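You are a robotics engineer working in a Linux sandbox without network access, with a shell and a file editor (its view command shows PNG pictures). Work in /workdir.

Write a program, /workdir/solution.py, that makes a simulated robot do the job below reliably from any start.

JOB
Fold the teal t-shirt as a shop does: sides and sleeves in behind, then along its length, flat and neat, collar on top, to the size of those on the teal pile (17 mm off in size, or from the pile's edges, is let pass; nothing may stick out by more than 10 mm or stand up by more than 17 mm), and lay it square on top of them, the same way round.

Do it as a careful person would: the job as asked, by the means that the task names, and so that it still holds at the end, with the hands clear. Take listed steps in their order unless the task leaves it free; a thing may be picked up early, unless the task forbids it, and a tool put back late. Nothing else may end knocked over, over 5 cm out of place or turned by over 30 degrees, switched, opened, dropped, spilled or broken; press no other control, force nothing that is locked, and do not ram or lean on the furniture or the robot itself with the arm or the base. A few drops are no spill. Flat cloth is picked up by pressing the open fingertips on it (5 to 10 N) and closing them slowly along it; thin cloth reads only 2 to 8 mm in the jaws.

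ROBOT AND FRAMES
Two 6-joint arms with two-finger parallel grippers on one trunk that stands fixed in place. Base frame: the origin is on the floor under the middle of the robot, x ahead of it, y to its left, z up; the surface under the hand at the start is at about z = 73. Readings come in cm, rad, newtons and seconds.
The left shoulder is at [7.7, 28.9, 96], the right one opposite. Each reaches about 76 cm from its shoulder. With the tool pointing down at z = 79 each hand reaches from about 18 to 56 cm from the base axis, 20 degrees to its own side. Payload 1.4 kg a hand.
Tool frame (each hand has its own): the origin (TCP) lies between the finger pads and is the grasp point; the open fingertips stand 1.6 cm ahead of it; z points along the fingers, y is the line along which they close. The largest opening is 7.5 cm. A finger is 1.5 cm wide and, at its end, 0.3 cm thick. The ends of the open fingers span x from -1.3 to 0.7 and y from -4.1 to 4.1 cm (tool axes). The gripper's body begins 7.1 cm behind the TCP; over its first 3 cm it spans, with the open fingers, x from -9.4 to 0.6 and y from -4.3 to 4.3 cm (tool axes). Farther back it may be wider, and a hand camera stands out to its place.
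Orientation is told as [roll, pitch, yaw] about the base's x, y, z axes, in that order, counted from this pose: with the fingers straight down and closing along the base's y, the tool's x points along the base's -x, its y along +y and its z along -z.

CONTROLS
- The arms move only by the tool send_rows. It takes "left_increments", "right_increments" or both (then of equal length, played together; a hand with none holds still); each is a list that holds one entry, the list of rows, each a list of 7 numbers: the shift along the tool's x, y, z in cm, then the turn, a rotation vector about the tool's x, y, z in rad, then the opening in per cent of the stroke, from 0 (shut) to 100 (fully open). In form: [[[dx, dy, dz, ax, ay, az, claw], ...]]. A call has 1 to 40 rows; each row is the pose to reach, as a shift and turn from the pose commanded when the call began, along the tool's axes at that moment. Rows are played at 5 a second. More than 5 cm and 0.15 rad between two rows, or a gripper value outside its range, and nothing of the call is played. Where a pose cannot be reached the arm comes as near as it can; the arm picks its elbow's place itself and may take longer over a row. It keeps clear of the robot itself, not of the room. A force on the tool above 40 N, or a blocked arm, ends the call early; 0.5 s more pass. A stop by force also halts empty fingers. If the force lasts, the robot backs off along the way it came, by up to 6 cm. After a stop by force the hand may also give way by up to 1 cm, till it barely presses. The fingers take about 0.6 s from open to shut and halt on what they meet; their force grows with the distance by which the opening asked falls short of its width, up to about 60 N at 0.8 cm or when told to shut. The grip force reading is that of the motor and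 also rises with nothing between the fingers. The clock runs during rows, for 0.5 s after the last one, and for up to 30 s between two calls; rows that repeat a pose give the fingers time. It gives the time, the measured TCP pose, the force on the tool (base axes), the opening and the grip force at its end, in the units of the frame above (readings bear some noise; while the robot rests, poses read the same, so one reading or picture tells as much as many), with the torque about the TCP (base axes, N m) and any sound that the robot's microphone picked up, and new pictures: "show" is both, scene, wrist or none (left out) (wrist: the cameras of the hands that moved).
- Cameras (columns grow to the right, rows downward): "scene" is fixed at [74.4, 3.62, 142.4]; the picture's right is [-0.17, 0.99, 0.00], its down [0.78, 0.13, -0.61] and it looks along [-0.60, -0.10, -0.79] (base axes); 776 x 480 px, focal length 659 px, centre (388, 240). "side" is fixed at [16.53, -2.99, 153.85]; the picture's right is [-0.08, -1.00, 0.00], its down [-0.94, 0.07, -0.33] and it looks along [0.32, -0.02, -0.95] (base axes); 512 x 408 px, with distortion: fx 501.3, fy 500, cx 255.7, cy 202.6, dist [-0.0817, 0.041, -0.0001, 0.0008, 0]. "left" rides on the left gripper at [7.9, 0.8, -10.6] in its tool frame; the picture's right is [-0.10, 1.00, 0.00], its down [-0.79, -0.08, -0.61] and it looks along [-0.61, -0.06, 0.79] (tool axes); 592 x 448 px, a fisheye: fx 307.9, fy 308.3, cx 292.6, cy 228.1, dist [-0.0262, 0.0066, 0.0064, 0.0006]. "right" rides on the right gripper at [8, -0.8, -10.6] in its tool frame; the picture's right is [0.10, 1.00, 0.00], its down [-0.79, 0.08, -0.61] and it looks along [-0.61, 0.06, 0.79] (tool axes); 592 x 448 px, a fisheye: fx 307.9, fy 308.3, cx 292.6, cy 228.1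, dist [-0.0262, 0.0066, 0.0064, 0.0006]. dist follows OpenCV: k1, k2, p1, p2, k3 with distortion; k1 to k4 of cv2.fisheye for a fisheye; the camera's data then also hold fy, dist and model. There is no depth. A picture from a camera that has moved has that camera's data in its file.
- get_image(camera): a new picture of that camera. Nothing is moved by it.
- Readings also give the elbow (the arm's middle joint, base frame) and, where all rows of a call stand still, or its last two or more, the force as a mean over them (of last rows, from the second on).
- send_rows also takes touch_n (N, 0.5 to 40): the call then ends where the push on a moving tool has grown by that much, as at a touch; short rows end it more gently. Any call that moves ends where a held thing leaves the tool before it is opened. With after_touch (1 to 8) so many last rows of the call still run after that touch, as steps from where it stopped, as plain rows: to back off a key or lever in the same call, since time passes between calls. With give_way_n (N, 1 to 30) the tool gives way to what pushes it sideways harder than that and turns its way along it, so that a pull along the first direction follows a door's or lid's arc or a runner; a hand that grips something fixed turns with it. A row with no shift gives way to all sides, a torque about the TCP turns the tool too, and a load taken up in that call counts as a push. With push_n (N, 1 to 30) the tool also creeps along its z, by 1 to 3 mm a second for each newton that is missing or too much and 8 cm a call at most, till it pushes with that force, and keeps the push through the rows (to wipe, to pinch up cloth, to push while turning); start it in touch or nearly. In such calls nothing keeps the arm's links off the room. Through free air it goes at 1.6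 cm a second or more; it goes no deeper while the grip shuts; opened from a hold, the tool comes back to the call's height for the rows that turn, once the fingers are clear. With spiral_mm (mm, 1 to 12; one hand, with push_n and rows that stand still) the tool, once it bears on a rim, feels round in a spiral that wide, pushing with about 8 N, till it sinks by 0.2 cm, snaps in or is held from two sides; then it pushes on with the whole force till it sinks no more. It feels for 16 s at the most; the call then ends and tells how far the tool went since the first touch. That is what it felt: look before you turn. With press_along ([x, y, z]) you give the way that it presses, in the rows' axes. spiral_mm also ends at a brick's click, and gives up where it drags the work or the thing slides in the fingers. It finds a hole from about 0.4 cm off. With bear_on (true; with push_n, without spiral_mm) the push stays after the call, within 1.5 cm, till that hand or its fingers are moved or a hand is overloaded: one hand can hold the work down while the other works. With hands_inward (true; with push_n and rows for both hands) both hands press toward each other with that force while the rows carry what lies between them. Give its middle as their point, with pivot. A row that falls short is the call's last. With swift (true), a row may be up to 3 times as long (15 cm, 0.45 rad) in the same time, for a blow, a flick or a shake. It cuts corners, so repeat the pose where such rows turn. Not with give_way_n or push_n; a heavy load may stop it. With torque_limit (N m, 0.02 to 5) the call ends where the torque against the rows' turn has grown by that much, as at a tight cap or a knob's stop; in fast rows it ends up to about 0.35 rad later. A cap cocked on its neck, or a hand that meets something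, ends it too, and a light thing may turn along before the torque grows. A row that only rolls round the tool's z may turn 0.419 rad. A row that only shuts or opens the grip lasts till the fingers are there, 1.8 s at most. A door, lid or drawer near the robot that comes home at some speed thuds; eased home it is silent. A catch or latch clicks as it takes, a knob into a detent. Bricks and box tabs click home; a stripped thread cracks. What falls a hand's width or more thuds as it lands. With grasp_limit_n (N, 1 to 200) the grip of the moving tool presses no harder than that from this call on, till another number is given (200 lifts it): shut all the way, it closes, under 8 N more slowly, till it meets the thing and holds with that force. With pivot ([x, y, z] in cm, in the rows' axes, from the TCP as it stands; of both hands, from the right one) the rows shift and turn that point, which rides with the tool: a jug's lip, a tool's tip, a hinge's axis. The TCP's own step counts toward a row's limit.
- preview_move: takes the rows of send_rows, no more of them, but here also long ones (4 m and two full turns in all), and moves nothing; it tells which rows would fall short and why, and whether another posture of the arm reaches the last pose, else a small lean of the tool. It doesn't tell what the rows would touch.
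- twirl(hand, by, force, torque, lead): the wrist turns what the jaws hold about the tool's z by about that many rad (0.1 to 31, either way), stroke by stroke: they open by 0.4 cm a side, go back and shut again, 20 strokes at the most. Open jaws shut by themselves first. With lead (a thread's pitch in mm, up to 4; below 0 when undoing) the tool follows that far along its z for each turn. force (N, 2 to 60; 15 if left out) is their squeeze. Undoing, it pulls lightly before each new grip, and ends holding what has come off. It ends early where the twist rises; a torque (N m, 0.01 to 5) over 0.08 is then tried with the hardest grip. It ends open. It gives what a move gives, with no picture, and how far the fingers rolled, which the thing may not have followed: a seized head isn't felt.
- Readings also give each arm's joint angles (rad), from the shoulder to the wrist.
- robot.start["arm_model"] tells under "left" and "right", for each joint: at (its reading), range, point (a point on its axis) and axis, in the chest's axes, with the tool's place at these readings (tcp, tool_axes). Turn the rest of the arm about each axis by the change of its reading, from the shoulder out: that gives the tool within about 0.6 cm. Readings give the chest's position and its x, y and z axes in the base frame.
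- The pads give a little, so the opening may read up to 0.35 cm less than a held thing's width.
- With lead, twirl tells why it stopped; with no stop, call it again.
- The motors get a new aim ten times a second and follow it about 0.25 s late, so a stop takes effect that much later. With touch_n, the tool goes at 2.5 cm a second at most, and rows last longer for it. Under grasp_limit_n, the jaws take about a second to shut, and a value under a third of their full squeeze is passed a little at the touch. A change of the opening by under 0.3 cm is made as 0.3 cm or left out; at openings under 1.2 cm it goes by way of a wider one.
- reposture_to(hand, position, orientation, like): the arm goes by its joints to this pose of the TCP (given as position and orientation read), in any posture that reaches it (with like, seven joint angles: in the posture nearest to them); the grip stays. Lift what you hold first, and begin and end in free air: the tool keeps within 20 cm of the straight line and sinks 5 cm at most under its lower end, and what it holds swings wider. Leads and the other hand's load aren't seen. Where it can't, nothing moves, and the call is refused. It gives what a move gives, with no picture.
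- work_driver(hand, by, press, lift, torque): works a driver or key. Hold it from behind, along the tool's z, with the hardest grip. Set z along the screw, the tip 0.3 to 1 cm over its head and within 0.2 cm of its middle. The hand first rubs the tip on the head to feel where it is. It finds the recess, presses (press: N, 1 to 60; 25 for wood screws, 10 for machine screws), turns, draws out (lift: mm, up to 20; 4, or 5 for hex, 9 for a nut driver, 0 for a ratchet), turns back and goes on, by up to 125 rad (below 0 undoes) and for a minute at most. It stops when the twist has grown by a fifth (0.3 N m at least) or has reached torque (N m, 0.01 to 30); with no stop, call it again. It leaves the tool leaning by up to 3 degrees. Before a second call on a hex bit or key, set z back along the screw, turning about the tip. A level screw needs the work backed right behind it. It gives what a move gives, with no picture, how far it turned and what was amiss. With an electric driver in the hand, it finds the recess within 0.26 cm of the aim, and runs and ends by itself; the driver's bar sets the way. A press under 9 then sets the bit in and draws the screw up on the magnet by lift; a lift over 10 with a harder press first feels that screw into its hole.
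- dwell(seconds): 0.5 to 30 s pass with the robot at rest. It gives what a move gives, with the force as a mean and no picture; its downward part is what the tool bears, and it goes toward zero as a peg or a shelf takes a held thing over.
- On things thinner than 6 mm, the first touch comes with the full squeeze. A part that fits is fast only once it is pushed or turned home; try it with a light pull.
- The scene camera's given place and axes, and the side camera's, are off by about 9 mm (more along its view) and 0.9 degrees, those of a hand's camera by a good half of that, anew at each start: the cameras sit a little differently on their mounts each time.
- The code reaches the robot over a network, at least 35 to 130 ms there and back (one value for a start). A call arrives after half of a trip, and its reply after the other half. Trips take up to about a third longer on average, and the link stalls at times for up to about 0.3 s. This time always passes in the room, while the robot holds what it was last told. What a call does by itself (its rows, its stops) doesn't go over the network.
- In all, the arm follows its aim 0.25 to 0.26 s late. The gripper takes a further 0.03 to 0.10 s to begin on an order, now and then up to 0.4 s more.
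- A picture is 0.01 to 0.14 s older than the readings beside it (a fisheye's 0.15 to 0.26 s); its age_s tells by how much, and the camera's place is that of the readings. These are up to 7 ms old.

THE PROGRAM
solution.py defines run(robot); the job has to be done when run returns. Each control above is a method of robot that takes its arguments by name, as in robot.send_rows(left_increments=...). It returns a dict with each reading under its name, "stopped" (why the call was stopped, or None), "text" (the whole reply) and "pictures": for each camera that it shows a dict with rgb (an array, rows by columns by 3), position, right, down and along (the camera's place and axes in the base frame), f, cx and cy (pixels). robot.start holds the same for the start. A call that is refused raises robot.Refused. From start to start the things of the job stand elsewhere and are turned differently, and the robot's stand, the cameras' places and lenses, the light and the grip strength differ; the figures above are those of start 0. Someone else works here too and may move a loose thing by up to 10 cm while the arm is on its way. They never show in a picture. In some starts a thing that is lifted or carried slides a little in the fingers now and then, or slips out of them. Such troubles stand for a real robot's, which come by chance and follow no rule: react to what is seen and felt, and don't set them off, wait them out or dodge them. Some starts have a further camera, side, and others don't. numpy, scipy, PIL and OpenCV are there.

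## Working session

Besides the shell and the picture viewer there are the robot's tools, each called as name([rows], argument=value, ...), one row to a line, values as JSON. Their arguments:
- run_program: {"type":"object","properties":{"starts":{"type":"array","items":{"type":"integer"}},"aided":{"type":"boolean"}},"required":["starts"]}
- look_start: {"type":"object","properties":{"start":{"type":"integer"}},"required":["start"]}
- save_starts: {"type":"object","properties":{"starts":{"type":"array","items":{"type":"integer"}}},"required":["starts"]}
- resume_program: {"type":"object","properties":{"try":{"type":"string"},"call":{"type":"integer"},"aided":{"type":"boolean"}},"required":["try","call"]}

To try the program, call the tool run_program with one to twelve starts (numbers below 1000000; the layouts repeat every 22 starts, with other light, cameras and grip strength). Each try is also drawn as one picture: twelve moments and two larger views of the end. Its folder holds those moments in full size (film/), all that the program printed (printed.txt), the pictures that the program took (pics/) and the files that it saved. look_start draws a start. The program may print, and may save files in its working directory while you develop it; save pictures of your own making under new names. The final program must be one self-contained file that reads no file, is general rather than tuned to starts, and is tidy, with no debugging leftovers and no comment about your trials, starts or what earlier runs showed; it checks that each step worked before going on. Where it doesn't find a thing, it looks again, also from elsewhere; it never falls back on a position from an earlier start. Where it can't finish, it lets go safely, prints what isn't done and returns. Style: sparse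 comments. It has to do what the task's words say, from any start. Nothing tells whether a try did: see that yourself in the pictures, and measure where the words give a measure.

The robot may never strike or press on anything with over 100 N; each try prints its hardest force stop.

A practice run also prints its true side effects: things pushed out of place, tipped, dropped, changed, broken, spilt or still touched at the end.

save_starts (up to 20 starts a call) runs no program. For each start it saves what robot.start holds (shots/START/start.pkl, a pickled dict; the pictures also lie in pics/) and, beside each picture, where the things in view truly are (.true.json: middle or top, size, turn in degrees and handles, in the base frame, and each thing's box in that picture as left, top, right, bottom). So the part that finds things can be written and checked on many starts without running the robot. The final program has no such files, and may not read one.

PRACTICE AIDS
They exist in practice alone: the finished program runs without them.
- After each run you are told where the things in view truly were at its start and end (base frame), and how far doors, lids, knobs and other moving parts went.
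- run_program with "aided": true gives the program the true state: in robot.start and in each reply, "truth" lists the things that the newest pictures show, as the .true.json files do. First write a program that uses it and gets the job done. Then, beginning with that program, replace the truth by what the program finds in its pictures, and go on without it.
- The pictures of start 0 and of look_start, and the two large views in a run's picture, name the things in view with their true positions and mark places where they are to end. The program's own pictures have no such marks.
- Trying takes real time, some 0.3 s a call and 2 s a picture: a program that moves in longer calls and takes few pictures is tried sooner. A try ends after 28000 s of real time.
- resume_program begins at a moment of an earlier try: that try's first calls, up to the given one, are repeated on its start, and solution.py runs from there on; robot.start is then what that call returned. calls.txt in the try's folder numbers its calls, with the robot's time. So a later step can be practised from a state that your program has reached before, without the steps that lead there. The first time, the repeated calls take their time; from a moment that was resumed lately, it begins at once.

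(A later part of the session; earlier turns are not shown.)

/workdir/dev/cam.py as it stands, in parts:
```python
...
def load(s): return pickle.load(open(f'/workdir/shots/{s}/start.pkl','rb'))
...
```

```bash
cd /workdir; for s in 0 25 48 77 100 129 149 175 184 207 235 247; do echo == $s; grep -A1 -E "^#[0-9]+ (pinch|tow)" runs/026_start$s/log.txt | grep -v '^--' | paste - - | awk '/tow/{f=1} f' | head -6 | cut -c1-190; done
```

```text
== 0
#43 tow t=148.4 real=1076  	    l [35.43 21.8  77.51] err [-0.69  0.32 -0.49] [ 0.9  1.1 -0.3] F [-0.1, -1.6, 2.2] w 4.5 g 0.1
#44 pinch t=151.8 real=1123  	    l [35.73 21.87 73.36] err [-0.39  0.39 -0.21] [0.3 0.8 0.4] F [1.7, -0.4, 11.3] w 4.52 g 0.4
#45 pinch t=154.2 real=1173  	    l [35.3  19.93 73.49] err [-0.29  0.64  0.27] [-0.   1.   0.7] F [4.1, 4.2, 17.4] w 1.31 g 5.4
#46 pinch t=155.6 real=1207  	    l [35.1  19.41 74.23] err [-0.5   0.11  0.01] [-0.1  1.   0.2] F [2.2, 1.2, -2.4] w 0.59 g 10.0
#47 tow t=161.1 real=1298  	    l [43.91 45.6  79.14] err [-0.04  0.07  0.14] [0.1 0.4 0.6] F [-7.5, -7.2, 0.9] w 0.57 g 9.9
#48 tow t=168.9 real=1380  	    l [44.19 46.4  87.69] err [-0.06 -0.08 -0.31] [0.1 0.3 0.3] F [7.8, 8.4, -0.5] w 2.53 g 0.1
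== 25
#48 tow t=154.3 real=1195  	    l [31.63 15.26 77.77] err [-0.78  0.48 -0.23] [1.2 1.6 0.1] F [0.0, -1.5, 2.1] w 4.48 g 0.1
#49 pinch t=157.7 real=1233  	    l [32.23 15.   73.47] err [-0.18  0.22 -0.1 ] [-0.   0.2 -0.1] F [-1.3, -0.9, 13.0] w 4.48 g 0.4
#50 pinch t=160.1 real=1274  	    l [32.32 12.91 73.64] err [-0.27  0.37  0.43] [ 0.4  1.1 -0.3] F [-4.7, 5.0, 16.0] w 1.26 g 2.8
#51 pinch t=161.2 real=1291  	    l [32.65 12.3  74.47] err [ 0.06 -0.25  0.26] [-0.6  0.3 -0.3] F [1.3, 0.5, -3.0] w 0.48 g 11.6
#52 tow t=166.7 real=1372  	    l [28.74 39.71 78.98] err [ 0.25 -0.19 -0.02] [-0.4 -0.5  0.7] F [-4.4, -7.0, 2.8] w 0.48 g 11.2
#53 tow t=170.3 real=1398  	    l [28.12 40.75 87.9 ] err [-0.24 -0.14 -0.1 ] [ 0.2  0.6 -0.6] F [-0.1, 2.4, -2.5] w 2.48 g 0.1
== 48
#51 tow t=163.3 real=1076  	    l [41.84 42.74 77.94] err [-0.87  0.17 -0.06] [ 0.1  1.2 -0.1] F [0.5, -0.5, 2.6] w 4.48 g 0.1
#52 pinch t=166.7 real=1110  	    l [42.59 42.6  73.25] err [-0.12  0.03 -0.32] [0.2 0.  0.1] F [-3.2, -0.4, 12.3] w 4.46 g 0.1
#53 pinch t=169.3 real=1156  	    l [43.36 40.72 73.36] err [-0.19  0.24  0.14] [-0.9 -0.2  0.7] F [-1.2, 3.8, 16.0] w 0.98 g 4.8
#54 pinch t=170.9 real=1185  	    l [43.39 40.21 74.12] err [-0.15 -0.27 -0.1 ] [-1.2  0.   0.2] F [0.1, 1.1, -4.2] w 0.59 g 5.8
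#55 tow t=176.5 real=1276  	    l [35.16 67.43 79.  ] err [ 0.03 -0.06  0.  ] [-0.4  0.2  0.1] F [-6.2, -11.5, 0.1] w 0.58 g 5.5
#56 tow t=179.7 real=1307  	    l [34.93 68.42 87.72] err [ 0.12 -0.02 -0.28] [-0.3  0.3 -0. ] F [0.2, 1.4, -3.7] w 2.46 g 0.1
== 77
#49 tow t=161.6 real=1115  	    l [54.49 29.   77.64] err [-0.57  0.17 -0.36] [0.2 1.6 0.2] F [-0.3, -0.6, 1.7] w 4.51 g 0.0
#50 pinch t=164.9 real=1160  	    l [55.08 28.79 73.41] err [ 0.02 -0.03 -0.16] [ 0.1 -0.4 -0.2] F [1.0, 1.6, 12.0] w 4.51 g 0.1
#51 pinch t=167.4 real=1206  	    l [55.5  27.19 73.61] err [-0.25  0.51  0.39] [-0.   0.7  0.1] F [-14.4, 0.8, 10.5] w 1.57 g 6.1
#52 pinch t=168.9 real=1234  	    l [55.77 26.69 74.86] err [0.01 0.01 0.64] [-0.3  0.1 -0. ] F [9.6, 2.3, -0.2] w 0.9 g 6.8
#53 tow t=174.3 real=1312  	    l [48.66 54.44 79.46] err [ 0.15 -0.33  0.46] [-0.9 -0.2  0.6] F [-8.4, -11.1, 1.5] w 0.86 g 5.7
#54 tow t=177.3 real=1338  	    l [48.25 55.73 87.83] err [ 0.01 -0.01 -0.17] [-0.1 -0.3 -0.2] F [-0.9, 0.5, -3.6] w 2.5 g 0.0
== 100
#43 tow t=161.2 real=1143  	    l [52.48 29.09 78.21] err [-0.31  0.19  0.21] [ 0.4  0.7 -0. ] F [0.1, -1.0, 2.7] w 4.53 g 0.0
#44 pinch t=164.6 real=1181  	    l [52.64 28.94 73.01] err [-0.16  0.04 -0.56] [ 0.2  0.2 -0.1] F [2.8, 0.4, 11.0] w 4.53 g 0.1
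#45 pinch t=167.2 real=1225  	    l [53.29 27.19 73.25] err [-0.47  0.33  0.03] [-0.1  1.2  0.4] F [-13.0, 1.9, 10.3] w 1.27 g 3.7
#46 pinch t=168.8 real=1254  	    l [53.6  26.85 74.24] err [-0.15 -0.01  0.02] [-0.4  0.7  0.3] F [4.1, 1.2, -3.4] w 0.56 g 48.4
#47 tow t=174.2 real=1336  	    l [45.28 53.89 79.16] err [0.06 0.08 0.16] [0.8 0.  0.2] F [-7.1, -8.9, 1.6] w 0.68 g 10.3
#48 tow t=177.4 real=1359  	    l [44.65 54.45 87.59] err [-0.23 -0.3  -0.41] [-0.5  0.9  0.1] F [0.8, 2.2, -3.1] w 2.51 g 0.0
== 129
#48 tow t=156.8 real=1210  	    l [39.12 32.09 77.92] err [-0.81 -0.04 -0.08] [-0.1  1.9  0.1] F [1.7, -0.9, 2.4] w 4.46 g 0.0
#49 pinch t=160.2 real=1244  	    l [39.81 32.17 73.2 ] err [-0.11  0.04 -0.37] [ 0.  -0.   0.1] F [0.7, -1.1, 10.1] w 4.46 g 0.2
#50 pinch t=162.6 real=1281  	    l [41.02 30.57 73.35] err [-0.17  0.29  0.14] [-0.   0.2  0.1] F [-7.4, 0.3, 12.5] w 1.27 g 1.2
#51 pinch t=163.6 real=1296  	    l [41.03 30.23 74.16] err [-0.16 -0.05 -0.05] [-0.3  0.3  0.2] F [-1.4, 1.1, -5.0] w 0.46 g 10.8
#52 tow t=169.1 real=1375  	    l [27.81 54.28 79.06] err [ 0.38 -0.42  0.06] [-0.8 -0.8  0.7] F [-6.7, -9.4, 0.7] w 0.46 g 11.2
#53 tow t=172.1 real=1403  	    l [27.   55.68 88.  ] err [ 0.08  0.11 -0.  ] [ 3.3 -2.5 -0.5] F [6.7, 9.1, 1.2] w 2.46 g 0.1
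== 149
#43 tow t=134.4 real=914  	    l [33.37 39.71 77.69] err [-0.83 -0.02 -0.31] [ 0.1  1.4 -0.2] F [0.3, 0.1, 2.2] w 4.48 g 0.0
#44 pinch t=137.9 real=940  	    l [33.98 39.76 73.43] err [-0.22  0.03 -0.14] [-0.1 -0.  -0.1] F [2.6, 1.6, 12.7] w 4.48 g 0.1
#45 pinch t=140.4 real=969  	    l [33.57 38.04 73.76] err [0.16 0.41 0.54] [ 0.6 -0.9  0.2] F [4.4, 5.0, 10.6] w 1.36 g 5.4
#46 pinch t=142.1 real=987  	    l [33.41 37.83 74.48] err [0.   0.2  0.26] [ 0.6 -0.4  0.2] F [-1.1, 1.6, -1.3] w 0.68 g 8.9
#47 tow t=148.1 real=1083  	    l [42.37 63.12 79.15] err [-0.05 -0.82  0.15] [-1.   0.1  0.1] F [-8.0, -10.7, 0.4] w 0.64 g 8.9
#48 tow t=151.4 real=1129  	    l [42.94 64.83 87.45] err [ 0.17 -0.04 -0.55] [-0.1 -0.3 -0.2] F [8.4, 10.6, 1.9] w 2.48 g 0.1
== 175
#44 tow t=154.1 real=1121  	    l [38.07 31.83 77.87] err [-0.76  0.22 -0.13] [1.1 1.3 0.3] F [-0.5, -1.1, 1.4] w 4.54 g 0.1
#45 pinch t=157.6 real=1166  	    l [38.58 31.92 73.5 ] err [-0.24  0.32 -0.06] [ 0.4  0.2 -0.2] F [-1.3, -1.0, 11.9] w 4.54 g 0.8
#46 pinch t=160.0 real=1213  	    l [38.01 30.14 73.78] err [0.15 0.58 0.56] [ 0.8 -0.7  0.4] F [6.5, 1.4, 8.6] w 1.28 g 5.0
#47 pinch t=161.6 real=1239  	    l [37.59 29.86 74.44] err [-0.28  0.29  0.22] [0.6 0.2 0.5] F [0.4, 1.7, -1.4] w 0.59 g 10.4
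#48 tow t=167.3 real=1312  	    l [46.25 55.25 79.34] err [-0.37 -0.19  0.34] [0.  0.6 0.1] F [-8.6, -7.3, -0.3] w 0.56 g 8.3
#49 tow t=170.4 real=1339  	    l [46.75 56.2  87.63] err [-0.21 -0.18 -0.37] [-0.   0.7  0.3] F [7.7, 7.3, -0.1] w 2.54 g 0.0
== 184
#47 tow t=160.2 real=1094  	    l [37.67 12.83 77.42] err [-0.73  0.53 -0.58] [ 1.3  1.3 -0. ] F [1.0, -1.0, 2.2] w 4.5 g 0.0
#48 pinch t=163.7 real=1133  	    l [38.22 12.48 73.48] err [-0.18  0.18 -0.09] [ 0.3  0.  -0. ] F [-0.7, -0.3, 11.4] w 4.5 g 0.4
#49 pinch t=166.1 real=1181  	    l [38.43 10.52 73.63] err [-0.32  0.44  0.41] [0.6 1.  0.2] F [-5.3, 5.8, 12.3] w 1.18 g 2.4
#50 pinch t=167.6 real=1209  	    l [38.6  10.12 74.3 ] err [-0.15  0.04  0.09] [0.  0.4 0.1] F [1.5, 0.3, -3.2] w 0.6 g 9.6
#51 tow t=173.1 real=1282  	    l [35.79 37.78 79.01] err [-0.05 -0.1   0.01] [ 0.3 -0.2  0.2] F [-4.6, -6.4, 1.6] w 0.57 g 9.5
#52 tow t=176.3 real=1305  	    l [35.72 38.94 87.93] err [ 0.01  0.07 -0.07] [ 0.3  0.1 -0. ] F [-1.1, 1.0, -3.5] w 2.55 g 0.0
== 207
#46 tow t=166.5 real=1147  	    l [29.42 26.42 77.89] err [-0.67  0.28 -0.11] [0.6 1.4 0. ] F [0.7, -0.2, 2.8] w 4.5 g 0.0
#47 pinch t=169.9 real=1186  	    l [29.64 26.22 73.46] err [-0.45  0.08 -0.11] [0.  0.6 0. ] F [-2.1, 0.0, 12.0] w 4.5 g 0.1
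#48 pinch t=172.3 real=1231  	    l [30.05 24.21 73.56] err [-0.3   0.31  0.34] [ 0.1  0.7 -0.3] F [-5.5, 5.0, 16.6] w 1.71 g 6.1
#49 pinch t=173.8 real=1256  	    l [30.32 23.82 74.55] err [-0.04 -0.08  0.33] [-0.1 -0.1 -0.1] F [0.5, 1.6, -2.9] w 0.63 g 18.5
#50 tow t=179.2 real=1337  	    l [27.94 51.56 79.47] err [ 0.01 -0.78  0.47] [-1.7 -0.2  0.9] F [-5.7, -8.6, 2.5] w 0.63 g 17.9
#51 tow t=182.2 real=1365  	    l [27.74 53.31 88.1 ] err [-0.11 -0.03  0.1 ] [ 1.3 -1.  -0. ] F [4.9, 7.0, 0.2] w 2.55 g 0.1
== 235
#44 tow t=148.0 real=1016  	    l [49.65 23.33 77.97] err [-0.52  0.32 -0.03] [ 0.8  0.9 -0. ] F [0.7, -0.2, 0.9] w 4.46 g 0.1
#45 pinch t=151.5 real=1056  	    l [50.06 23.24 73.64] err [-0.11  0.23  0.07] [ 0.2 -0.   0.1] F [1.3, -0.1, 12.6] w 4.46 g 0.4
#46 pinch t=154.0 real=1100  	    l [50.35 21.39 73.91] err [-0.2   0.6   0.69] [0.2 0.6 0.3] F [-10.5, 4.4, 13.2] w 1.18 g 2.4
#47 pinch t=155.5 real=1129  	    l [50.33 21.02 74.54] err [-0.22  0.23  0.33] [-0.2  0.7  0.3] F [4.7, 1.5, -1.9] w 0.47 g 9.0
#48 tow t=161.0 real=1220  	    l [45.95 49.2  79.33] err [-0.04  0.19  0.33] [0.2 0.1 0.5] F [-8.1, -9.2, 1.4] w 0.47 g 8.3
#49 tow t=164.3 real=1247  	    l [45.63 49.77 87.75] err [-0.18 -0.23 -0.25] [-0.2  0.6 -0.2] F [8.1, 8.7, -0.5] w 2.45 g 0.1
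== 247
#48 tow t=161.1 real=1211  	    l [36.12 30.83 77.96] err [-0.84  0.38 -0.04] [0.7 1.7 0. ] F [0.0, -0.9, 1.7] w 4.54 g 0.0
#49 pinch t=164.6 real=1251  	    l [36.83 30.51 73.44] err [-0.13  0.05 -0.13] [ 0.1 -0.1 -0.3] F [0.3, 0.5, 12.4] w 4.54 g 0.3
#50 pinch t=167.0 real=1292  	    l [36.07 29.11 73.73] err [0.32 0.55 0.51] [ 0.7 -0.8  0.2] F [5.7, 2.7, 8.4] w 1.44 g 0.0
#51 pinch t=168.1 real=1310  	    l [35.77 28.66 74.3 ] err [0.02 0.1  0.08] [ 0.5 -0.3  0. ] F [1.1, 0.8, -3.4] w 0.51 g 8.0
#52 tow t=173.7 real=1389  	    l [48.33 52.88 78.96] err [-0.47 -0.15 -0.04] [-0.2  0.9  0.2] F [-11.1, -6.6, 0.3] w 0.48 g 6.9
#53 tow t=176.8 real=1415  	    l [49.26 53.93 87.82] err [-0.03  0.03 -0.18] [0.4 0.2 0. ] F [9.1, 6.6, 1.0] w 2.53 g 0.0
```

```bash
cd /workdir; python3 - <<'E'
import cv2,numpy as np
d='runs/029_start0/pics/'
ims=[]
for n in ('066','067','068','069','071'):
    i=cv2.imread(d+n+'_scene.png'); i=i[60:330,440:776]; ims.append(cv2.resize(i,(560,450),interpolation=cv2.INTER_CUBIC))
i=cv2.imread(d+'071_left.png')[60:330,130:466]; ims.append(cv2.resize(i,(560,450),interpolation=cv2.INTER_CUBIC))
cv2.imwrite('dev/m.png',np.vstack([np.hstack(ims[:3]),np.hstack(ims[3:])]))
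E
```

```text
(no output)
```

View /workdir/dev/m.png

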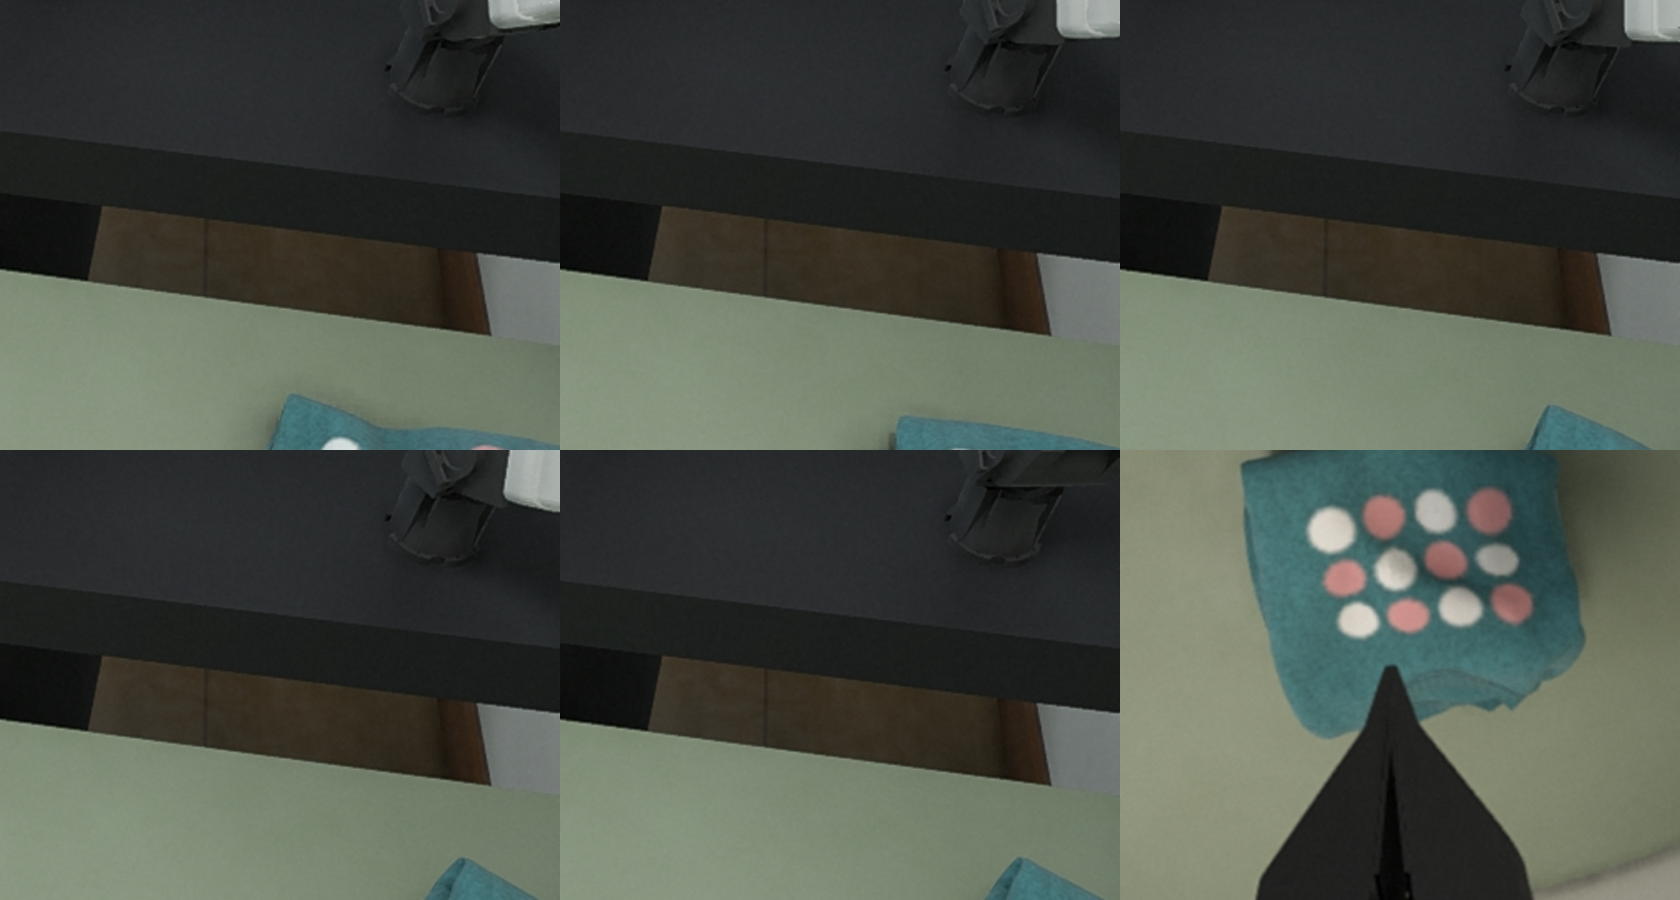

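```bash
cd /workdir; python3 - <<'E'
import cv2,numpy as np
d='runs/029_start0/pics/'
ims=[]
for n in ('066','067','068','069','071'):
    i=cv2.imread(d+n+'_scene.png'); i=i[240:480,476:776]; ims.append(cv2.resize(i,(560,450),interpolation=cv2.INTER_CUBIC))
i=cv2.imread(d+'068_left.png'); ims.append(cv2.resize(i,(560,450),interpolation=cv2.INTER_CUBIC))
cv2.imwrite('dev/m.png',np.vstack([np.hstack(ims[:3]),np.hstack(ims[3:])]))
E
```

```text
(no output)
```

View /workdir/dev/m.png

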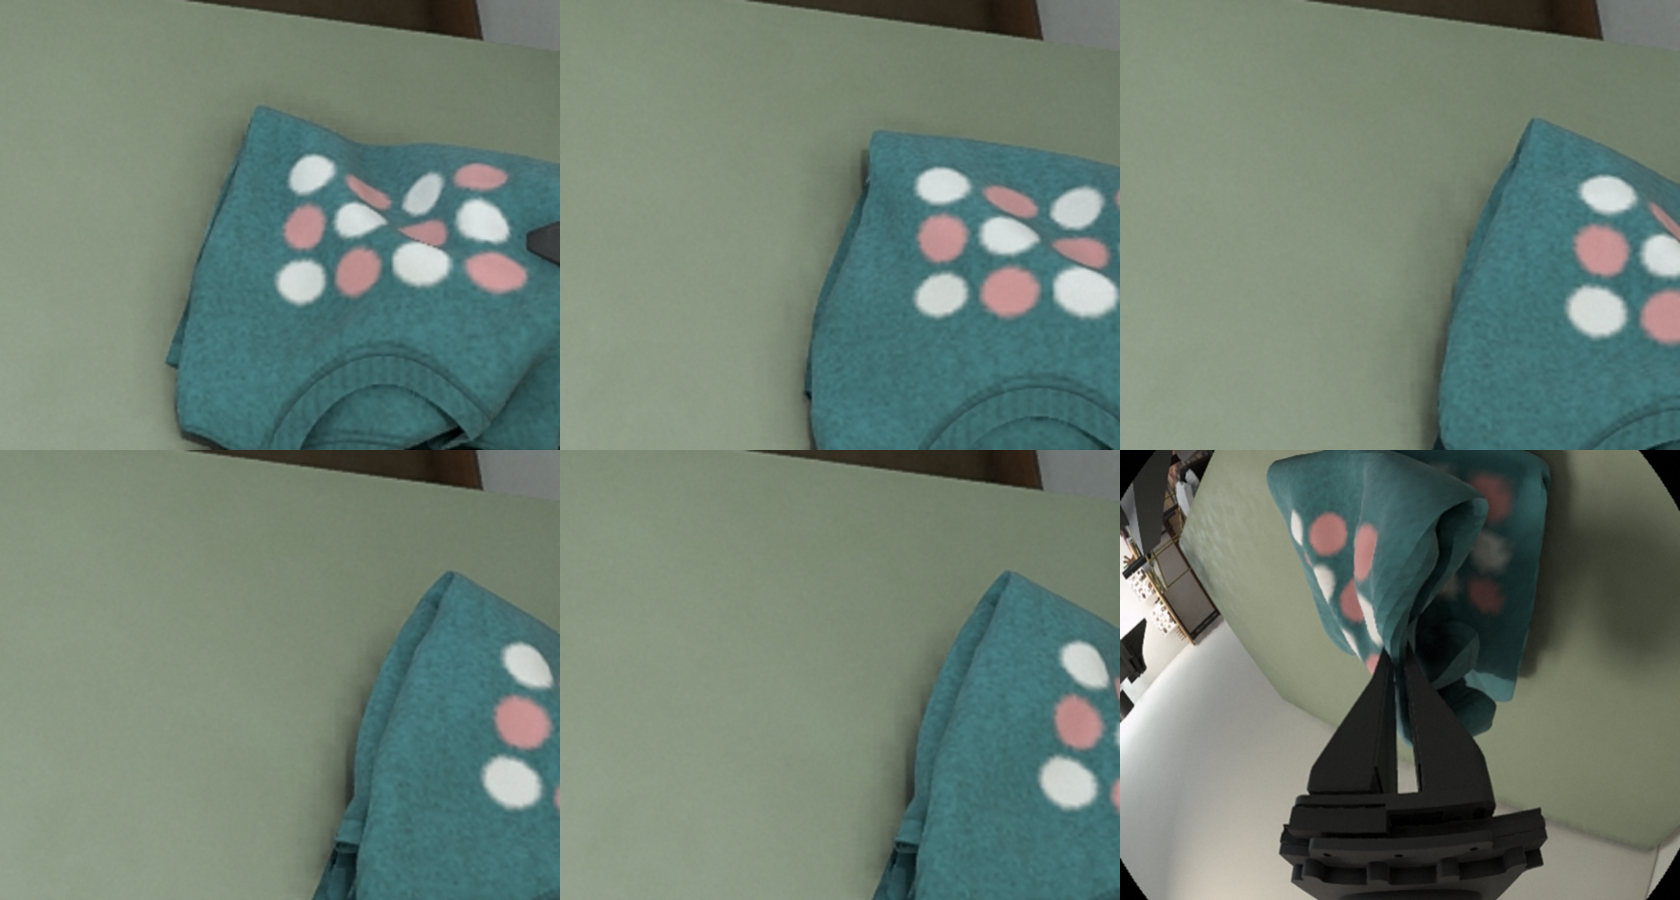

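```bash
cd /workdir; cat dev/t20.py dev/t18.py; python3 dev/t20.py 026; cp dev/m.png dev/m1.png; python3 dev/t18.py 026; cp dev/m.png dev/m2.png; python3 - <<'E'
import pickle
d=pickle.load(open('/workdir/runs/029_start0/c052.pkl','rb'))
for t in d['r']['truth']: print(t)
E
```

```text
exec(open('/workdir/dev/off.py').read())
ims=[]
for run in runs(sys.argv[1]):
    k=calls(run,'fold_length')[-1]; gs=[c for c in calls(run,'go_home') if c<k]; tops=[]
    for n in gs:
        J=at(run,n); t=DBG['truth']['teal t-shirt']; tops.append(round(t['top_z']-73,1))
    print(run,tops)
    c=np.array(t['centre']); F=Frame((c[0],c[1],73),0.)
    im,f=ortho(J.views[0],F,(-26,23),(-12.5,12.5),1,12); cv2.putText(im,run+f" #{n} {t['top_z']-73:.1f}",(4,14),0,0.5,(0,255,255),1); ims.append(im)
sheet(ims,6)
exec(open('/workdir/dev/off.py').read())
ims=[]
for run in runs(sys.argv[1]):
    k=calls(run,'fold_length')[-1]; n=min(c for c in calls(run,'go_home') if c>k)
    J=at(run,n); t=DBG['truth']['teal t-shirt']; c=np.array(t['centre']); F=Frame((c[0],c[1],73),0.)
    cc=np.array(t['corners'])[:,:2]; oc=np.array(t['own_corners']); nk=np.array(t['neck'])
    print(run,n,'k',int(run[4:])//22%3,'size',t.get('size'),'sides',np.linalg.norm(cc-np.roll(cc,1,0),axis=1).round(1)[:2],'top',round(t['top_z']-73,1),'neck-hem',(nk-oc[:2].mean(0)).round(1))
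    for v in J.views:
        im,f=ortho(v,F,(-16,14),(-13,13),2,11); cv2.putText(im,run+f" #{n} {t['top_z']-73:.1f} k{int(run[4:])//22%3}",(4,14),0,0.5,(0,255,255),1); ims.append(im)
sheet(ims,6)
print(t)
026_0 [0.8, 0.8, 2.7, 3.2, 2.8]
026_25 [1.0, 1.0, 3.2, 3.1, 3.1]
026_48 [0.8, 2.0, 0.8, 2.4, 2.5, 2.6]
026_77 [0.8, 1.0, 2.7, 2.9, 2.5]
026_100 [0.8, 0.8, 2.6, 2.5, 2.3]
026_129 [0.8, 0.8, 3.2, 3.1, 3.2]
026_149 [0.8, 0.9, 2.2, 3.3, 3.0]
026_175 [0.8, 0.7, 2.7, 3.0, 3.0]
026_184 [0.8, 0.8, 0.8, 3.2, 2.9, 2.9]
026_207 [0.8, 0.8, 0.8, 2.5, 2.7, 2.7]
026_235 [0.8, 0.9, 3.2, 3.0, 3.0]
026_247 [0.8, 0.8, 3.0, 2.8, 2.8]
026_0 33 k 0 size None sides [21.7 18.6] top 3.7 neck-hem [-3.6 -0.3 -1. ]
026_25 32 k 1 size None sides [20.9 18.9] top 3.8 neck-hem [-4.3 -1.1 -1.2]
026_48 35 k 2 size None sides [18.6 24. ] top 4.4 neck-hem [-4.9 -0.3 -1.2]
026_77 33 k 0 size None sides [20.8 17.6] top 4.3 neck-hem [-3.1  2.5 -0.9]
026_100 32 k 1 size None sides [20.3 17.7] top 4.8 neck-hem [-4.4  1.  -1. ]
026_129 32 k 2 size None sides [19.  21.2] top 3.7 neck-hem [-4.8 -3.3 -0.9]
026_149 33 k 0 size None sides [21.2 17.8] top 4.2 neck-hem [-4.5  0.  -0.9]
026_175 34 k 1 size None sides [19.  21.1] top 4.1 neck-hem [-4.1 -1.2 -0.6]
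026_184 36 k 2 size None sides [21.6 15.9] top 3.7 neck-hem [-4.4 -0.4 -0.9]
026_207 35 k 0 size None sides [18.8 22. ] top 4.6 neck-hem [-4.9 -1.  -1.2]
026_235 33 k 1 size None sides [17.5 21.4] top 4.4 neck-hem [-4.  -2.2 -1. ]
026_247 33 k 2 size None sides [21.9 16.2] top 3.8 neck-hem [-6.2 -1.8 -1.1]
{'name': 'teal t-shirt', 'centre': [41.0, -0.8, 74.4], 'corners': [[29.6, 7.7, 74.7], [29.5, -8.5, 74.4], [50.4, -10.7, 74.7], [51.5, 8.2, 75.0]], 'top_z': 76.8, 'own_corners': [[33.9, -2.6, 74.6], [35.0, 3.7, 74.1], [37.3, 2.9, 73.7], [43.0, -3.2, 73.6]], 'lies_open': 0.3, 'neck': [28.3, -1.3, 73.2]}
{'name': 'teal t-shirt', 'centre': [42.5, 37.1, 78.7], 'corners': [[37.3, 48.6, 78.9], [30.4, 31.4, 79.5], [51.2, 25.7, 78.4], [53.4, 45.0, 77.1]], 'top_z': 81.8, 'own_corners': [[51.0, 40.4, 77.4], [48.7, 29.6, 78.0], [43.7, 34.5, 77.6], [45.1, 37.4, 77.7]], 'lies_open': 0.29, 'neck': [53.3, 36.1, 77.3]}
{'name': 'folded teal t-shirt', 'centre': [43.9, 37.4, 76.1], 'size': [18.9, 22.9, 2.1], 'yaw': -110.0, 'tilt': 0, 'foot_top_z': [75.1, 77.2]}
{'name': 'folded teal t-shirt', 'centre': [44.3, 36.0, 74.0], 'size': [18.9, 22.9, 2.1], 'yaw': -111.0, 'tilt': 0, 'foot_top_z': [72.8, 75.2]}
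```

View /workdir/dev/m1.png

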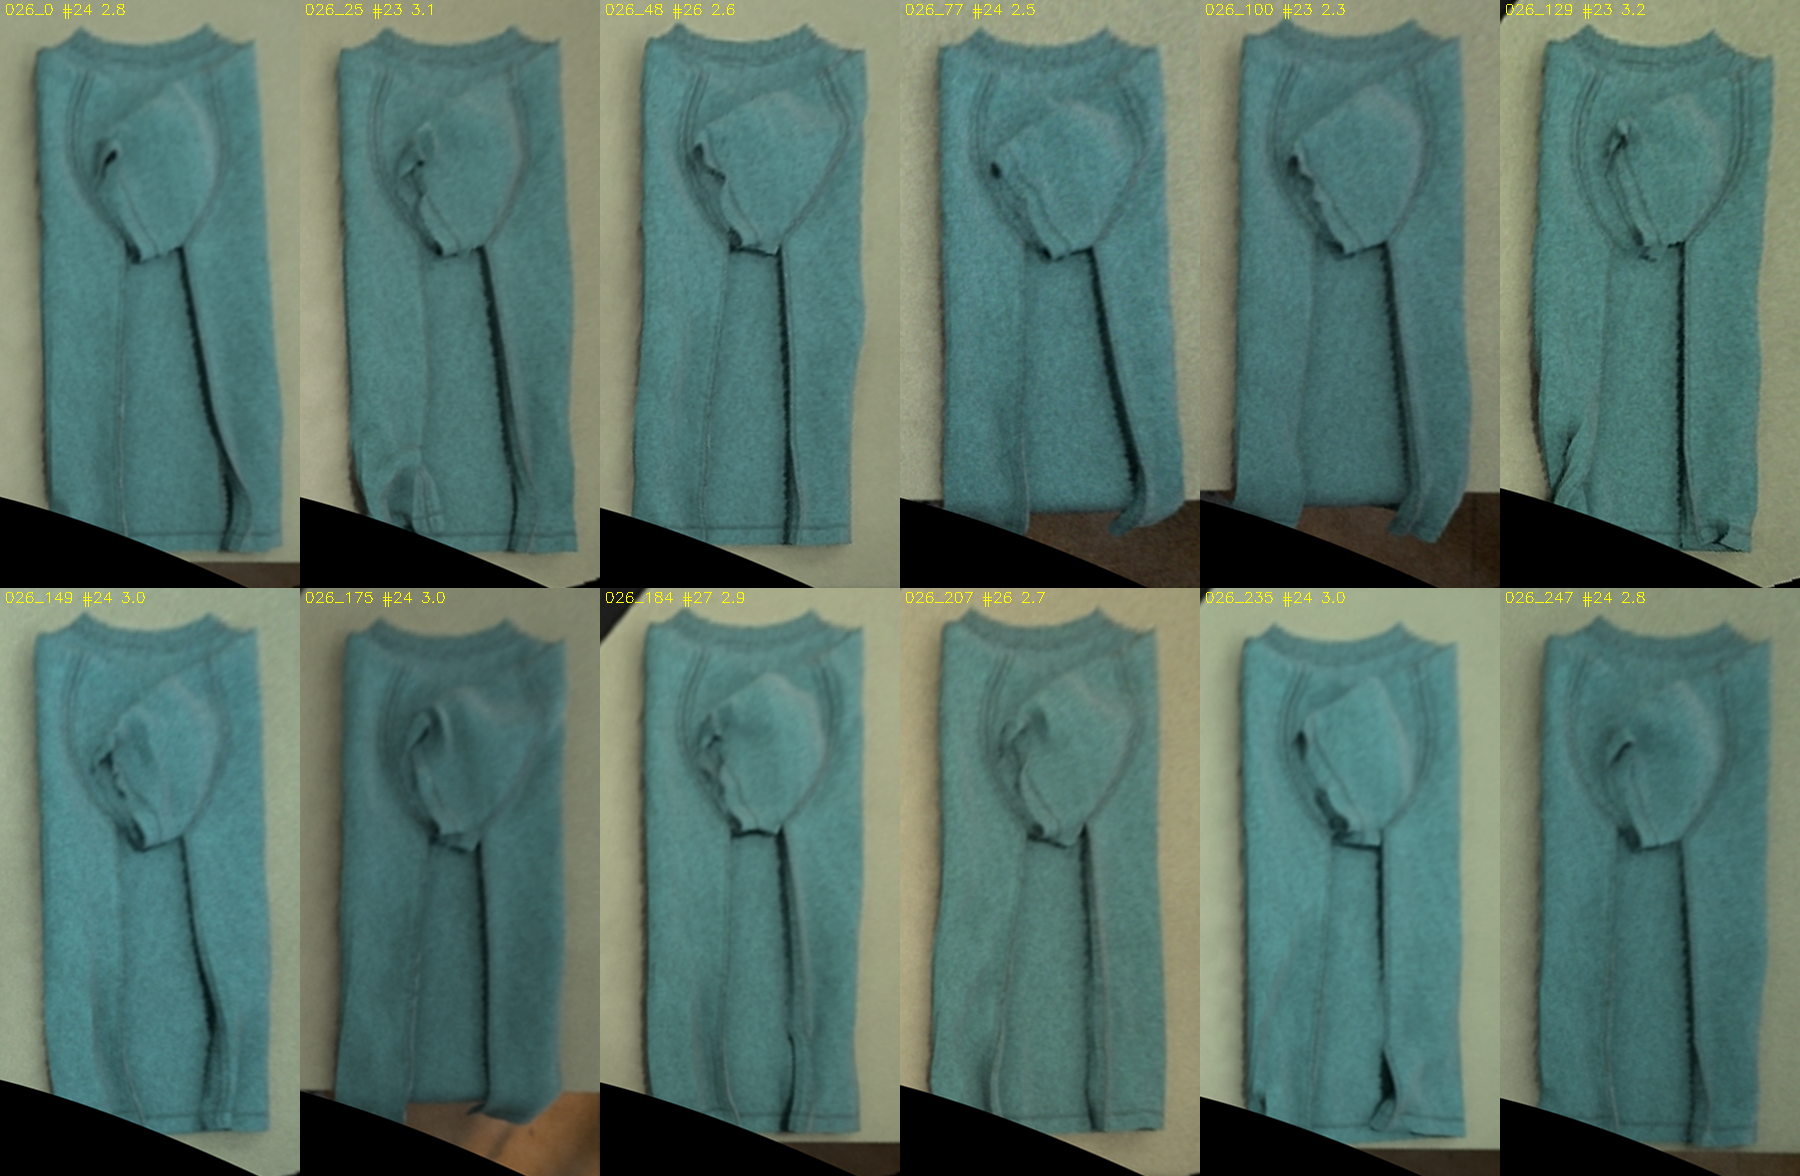

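View /workdir/dev/m2.png

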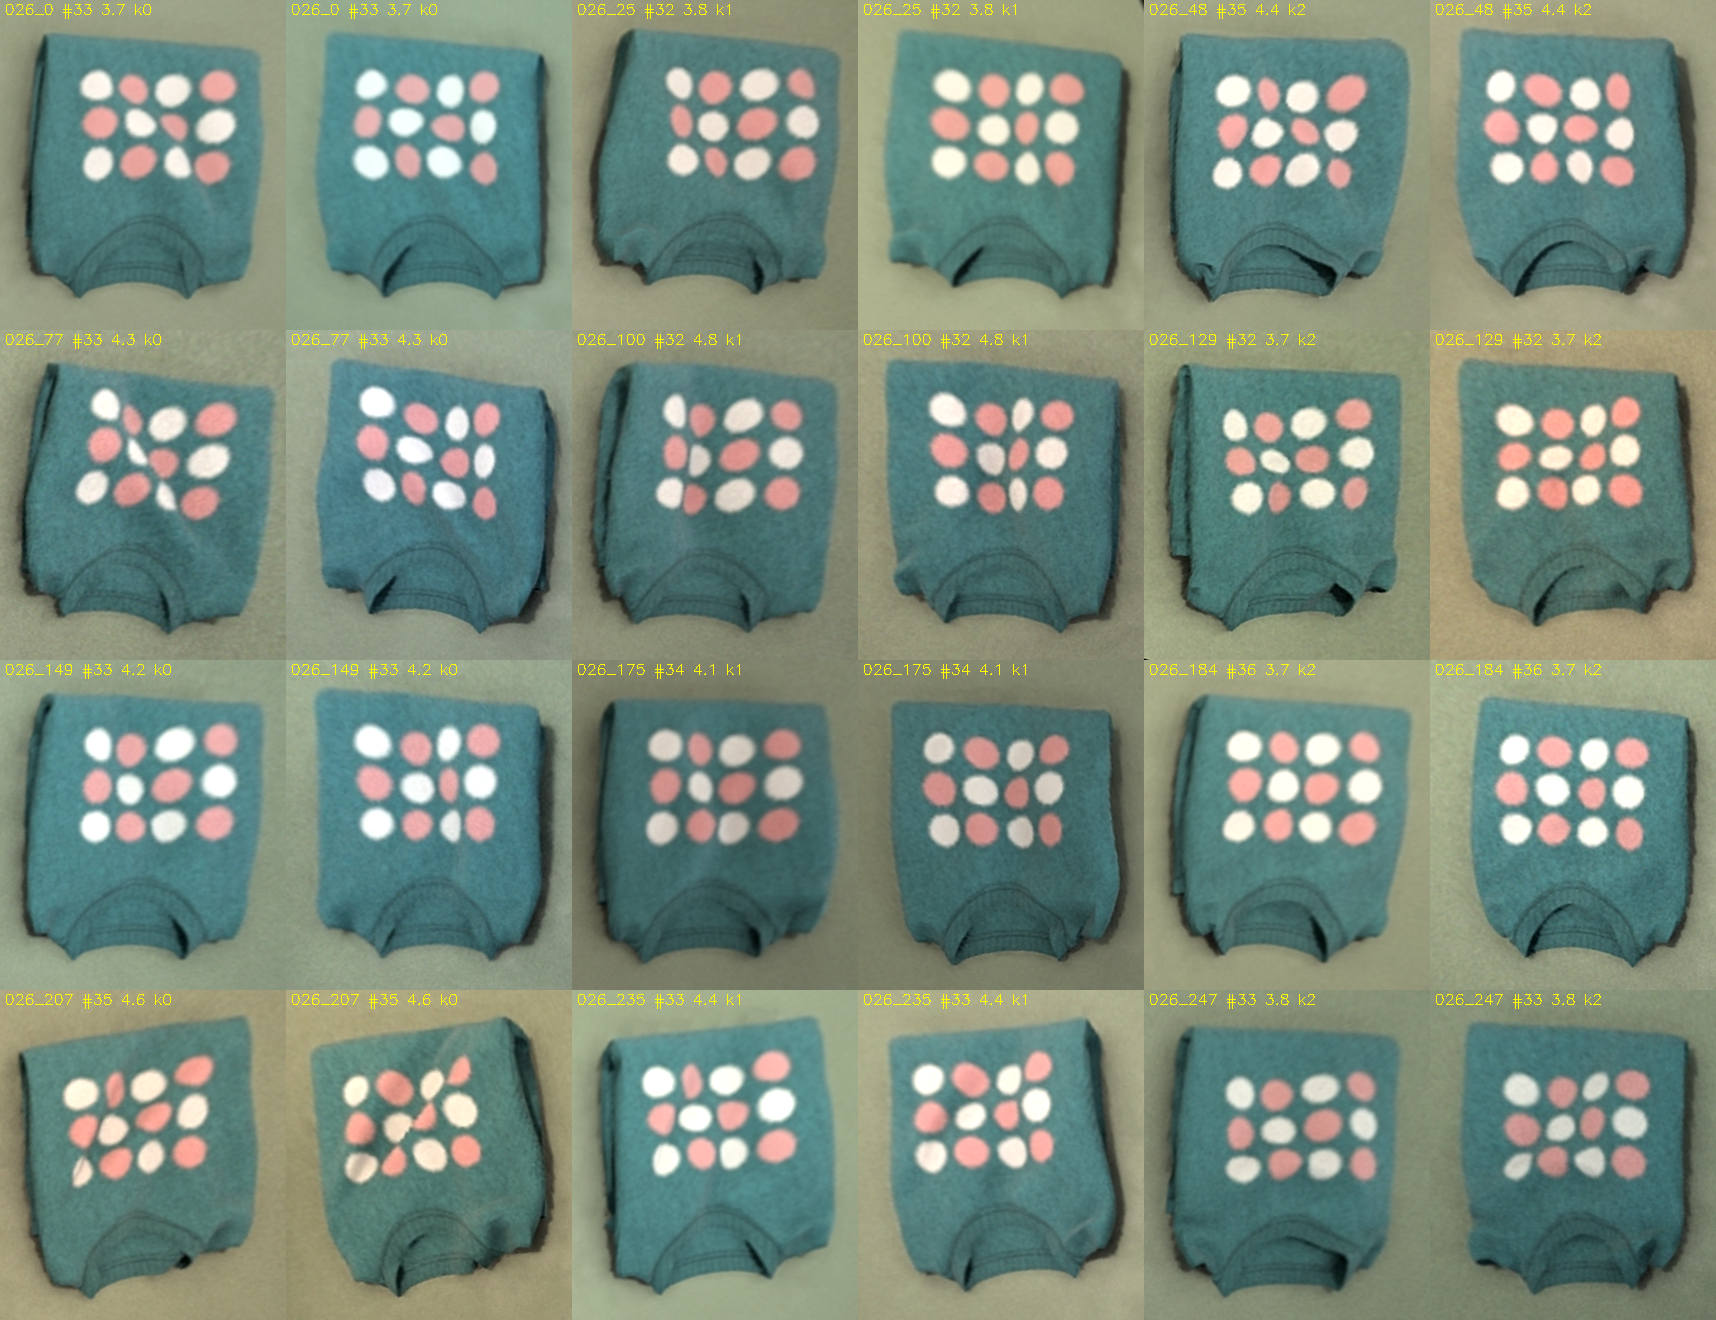

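```bash
cd /workdir; for r in $(ls runs | cut -c1-3 | uniq); do d=$(ls -d runs/${r}_* | head -1); echo $r $(ls -d runs/${r}_* | wc -l) $(grep -hoE "^#[0-9]+ \S+" $d/log.txt 2>/dev/null | awk '{print $2}' | uniq | tr '\n' ' ' | cut -c1-200); done; grep -hE "PLACED|REL" runs/026_start{0,149,175,207,77,48}/log.txt; ls dev; ls *.md notes* 2>/dev/null
```

```text
003 1
004 4
005 8 above near press slide close lift over open up
006 6 above z up above z up above z up
007 12 above press drag home above press close pull half over open off home above
008 4
009 8 above drag home above press close half over off home above drag home above press close half
010 12 above drag home above press close lift over off home above press close lift over off home above press close lift half over off home above press close lift up turn hang lay off look
011 1 obs pat up pat up pat up
012 1 obs above pat up above pat up obs above pat up above pat up obs above pat up obs
013 1 above press close lift half over off look
014 1 above press close lift half over off look
015 1 above press close lift half over off look
016 1 above press close lift half over off look
017 1 above press close lift half over off look above press close lift up turn hang lay push off top flank
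018 1 above press close lift up turn hang lay off top flank
019 1 above press close lift up turn hang lay off top flank
020 12 find_pile go_home survey experiment go_home
021 12 find_pile go_home drag go_home fold_side pinch fold_side go_home fold_side pinch fold_side go_home fold_length pinch fold_length go_home survey go_home take_packet pinch take_packet lay inspect
022 1 go_home press_drag go_home experiment pinch snap experiment snap experiment snap experiment observe snap experiment final
023 12 find_pile survey go_home drag go_home drag go_home drag go_home drag go_home drag go_home drag go_home drag go_home drag slide2 go_home fold_collar
024 12 find_pile hover survey2 go_home drag go_home fold_side pinch fold_side go_home fold_side pinch fold_side go_home slide1 go_home fold_back pinch snap fold_back go_home slide1 tow hover tow pinch snap t
025 12 find_pile go_home drag go_home fold_side pinch fold_side go_home fold_side pinch fold_side go_home slide go_home fold_length pinch fold_length go_home hover survey slide hover recover go_home hover su
026 12 find_pile go_home drag go_home fold_side pinch fold_side go_home fold_side pinch fold_side go_home slide go_home fold_length pinch fold_length go_home hover survey slide hover tow pinch tow hover slid
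027 1 tow2 pinch tow2 hover
028 1 watch tow2 pinch tow2 hover
029 1 tow2 pinch tow2 hover
PLACED tow 0.8 [0.24 0.49] 3.0
REL centre [-1.2, -3.5, 1.2] corners [[-11.3, 4.5, 0.7], [-9.7, -13.7, 0.5], [11.2, -10.9, 0.6], [6.2, 6.9, 0.5]] neck [9.4, -0.5, 0.2] hem [[5.8, 1.0, 0.9], [7.3, -7.8, 0.9]] top 4.9
PLACED spin20 0.8 [ 0.17 -0.03] 2.0
REL centre [-1.2, -3.6, 1.1] corners [[-11.2, 4.5, 0.7], [-9.9, -13.6, 0.4], [10.9, -11.1, 0.7], [6.9, 6.8, 0.5]] neck [9.5, -0.7, 0.1] hem [[6.1, 1.0, 0.8], [7.3, -7.8, 0.9]] top 4.4
PLACED pat 0.76 [-0.06 -0.28] 0.0
REL centre [-1.3, -3.7, 0.9] corners [[-11.4, 4.4, 0.2], [-10.4, -13.6, -0.5], [10.8, -11.6, 0.2], [8.0, 6.8, 0.7]] neck [9.6, -1.2, 0.2] hem [[6.1, 0.8, 0.7], [7.3, -8.2, 0.9]] top 3.3
PLACED tow 0.73 [ 1.13 -0.51] 1.0
REL centre [-0.8, -3.2, 1.1] corners [[-10.1, 5.0, 2.7], [-9.2, -13.6, 0.6], [11.6, -11.4, 0.2], [8.3, 7.3, 0.6]] neck [10.9, -1.2, 0.1] hem [[7.1, 0.8, 1.0], [7.1, -5.8, 0.7]] top 3.7
PLACED pull -7 2.5 0.74 [1.24 0.66] -4.0
REL centre [-0.7, -2.3, 1.2] corners [[-9.7, 6.6, 1.5], [-10.1, -11.8, 1.8], [10.9, -11.5, 0.7], [9.3, 7.4, 0.8]] neck [11.2, -1.1, 0.1] hem [[7.3, 1.0, 1.0], [6.9, -5.8, 0.7]] top 4.3
PLACED pat 0.74 [ 0.15 -1.8 ] -9.0
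REL centre [-0.8, -3.5, 0.8] corners [[-9.7, 5.6, 2.1], [-11.3, -11.5, -1.3], [9.6, -14.2, -1.0], [9.8, 5.6, 0.8]] neck [11.1, -4.3, 0.1] hem [[7.5, 0.4, 1.0], [6.7, -8.2, 0.8]] top 3.7
PLACED tow 0.46 [-0.91 -0.85] 21.0
REL centre [-1.1, -7.2, -0.2] corners [[-0.2, 10.4, 0.2], [-9.1, -15.9, -2.2], [-1.0, -25.1, -4.0], [9.6, 3.1, 0.3]] neck [9.3, -2.5, 0.1] hem [[7.5, -16.8, -1.7], [2.8, -21.3, -2.8]] top 5.0
PLACED pull 3 2.5 0.43 [-1.84  0.64] -14.0
REL centre [-1.0, -6.7, -0.1] corners [[-0.6, 10.6, 1.0], [-9.1, -15.6, -2.1], [-1.2, -24.7, -4.0], [9.9, 4.5, 0.3]] neck [9.6, -1.1, 0.1] hem [[8.2, -15.6, -1.7], [2.6, -21.1, -2.8]] top 4.6
PLACED pat 0.44 [-1.82 -0.3 ] 3.0
REL centre [-1.1, -7.0, -0.4] corners [[-0.3, 10.6, -0.1], [-10.3, -13.7, -2.0], [-1.2, -24.7, -4.0], [9.9, 3.6, 0.3]] neck [9.2, -2.0, 0.1] hem [[7.3, -16.0, -1.5], [2.6, -21.1, -2.8]] top 4.5
PLACED tow 0.71 [-1.3  -0.84] -9.0
REL centre [-3.0, -4.1, 0.7] corners [[7.1, 5.0, 0.1], [-12.2, 4.8, 1.2], [-12.8, -13.2, -2.0], [9.6, -11.9, -0.6]] neck [9.5, -3.9, 0.3] hem [[4.4, 0.1, 1.1], [4.6, -9.7, 0.5]] top 4.0
PLACED slide 0,2.5 0.7 [-1.4  -0.53] -9.0
REL centre [-3.0, -3.8, 0.8] corners [[7.1, 5.2, 0.1], [-12.4, 4.9, 1.0], [-12.7, -13.2, -1.7], [9.7, -11.6, 0.0]] neck [9.5, -3.5, 0.3] hem [[4.4, 0.4, 1.1], [4.6, -9.4, 0.6]] top 3.9
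PLACED pat 0.71 [-1.61 -0.35] -9.0
REL centre [-3.0, -3.8, 0.7] corners [[7.1, 5.3, 0.1], [-12.9, 4.6, 0.1], [-12.7, -13.1, -2.1], [9.7, -11.6, 0.0]] neck [9.5, -3.5, 0.3] hem [[4.4, 0.4, 1.0], [4.6, -9.4, 0.6]] top 2.9
PLACED tow 0.75 [1.6  0.13] 7.0
REL centre [-0.8, -3.3, 1.3] corners [[5.8, 7.4, 0.0], [-10.4, 3.5, 2.0], [-8.4, -14.3, 1.1], [11.7, -10.0, 1.4]] neck [6.7, -3.1, 0.1] hem [[3.0, -0.8, 0.1], [7.5, -5.3, 1.2]] top 4.1
PLACED pull 3 2.5 0.82 [-2.91  0.37] 7.0
REL centre [-0.7, -2.8, 1.2] corners [[7.2, 7.7, 1.4], [-10.4, 3.8, 2.0], [-8.2, -13.8, 1.7], [11.9, -9.2, 1.5]] neck [7.2, -2.2, 0.1] hem [[3.0, -0.8, 0.1], [7.6, -4.6, 0.9]] top 3.8
PLACED pat 0.8 [ 0.42 -0.72] 2.0
REL centre [-1.1, -3.2, 1.0] corners [[7.4, 7.4, 1.3], [-10.4, 4.0, 1.2], [-9.3, -13.6, -1.5], [11.2, -10.3, 1.6]] neck [7.2, -2.4, 0.1] hem [[3.0, -0.9, 0.1], [7.6, -4.9, 0.9]] top 3.4
PLACED tow 0.44 [ 0.83 -0.55] -22.0
REL centre [-1.7, -7.1, 0.2] corners [[-3.7, 7.4, 2.5], [-12.2, -10.5, 1.5], [-0.1, -23.2, -3.0], [11.0, -8.2, -0.2]] neck [7.4, -4.1, 0.1] hem [[6.3, -11.3, -4.0], [3.1, -18.9, -2.6]] top 4.9
PLACED pull -7 2.5 0.46 [1.26 0.03] -23.0
REL centre [-1.6, -6.3, 0.3] corners [[-4.3, 8.1, 1.5], [-12.2, -9.6, 1.8], [-0.6, -22.7, -3.1], [11.1, -7.4, -0.3]] neck [8.2, -2.6, 0.1] hem [[6.1, -11.3, -4.0], [2.8, -18.5, -2.6]] top 4.9
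PLACED pat 0.49 [-2.22  3.47] -6.0
REL centre [-2.1, -6.7, -0.2] corners [[-3.3, 8.1, 1.2], [-13.1, -9.8, -0.4], [-0.8, -22.8, -3.1], [8.1, 1.2, 2.0]] neck [8.3, -3.2, 0.3] hem [[6.2, -11.4, -3.2], [2.5, -18.5, -2.7]] top 4.6
base8.py
base9.py
c_job_old.py
cam.py
caps.npy
col.py
e1.py
e2.py
e3.py
e4.py
e5.py
e6.py
e7.py
e8.py
f1.py
f2.py
g1.py
g2.py
g3.py
g4.py
k1.py
k2.py
k3.py
kin.py
l1.py
lib0.py
lib1.py
lib2.py
m.png
m.py
m1.png
m2.png
mall.sh
mock.py
mock2.py
o.png
o1.py
off.py
p.py
pp.py
q.py
r1.py
r2.py
r3.py
r4.py
r5.py
r9.py
seq.py
sheet.py
sheet_a.png
sheet_b.png
sheet_c.png
sheet_d.png
sol_e8.py
t1.py
t10.py
t11.py
t12.py
t13.py
t14.py
t15.py
t16.py
t17.py
t18.py
t19.py
t20.py
t21.py
top.py
v1.py
v2.py
v3.py
v4.py
vis0.py
x1.py
x2.py
x3.py
x4.py
```

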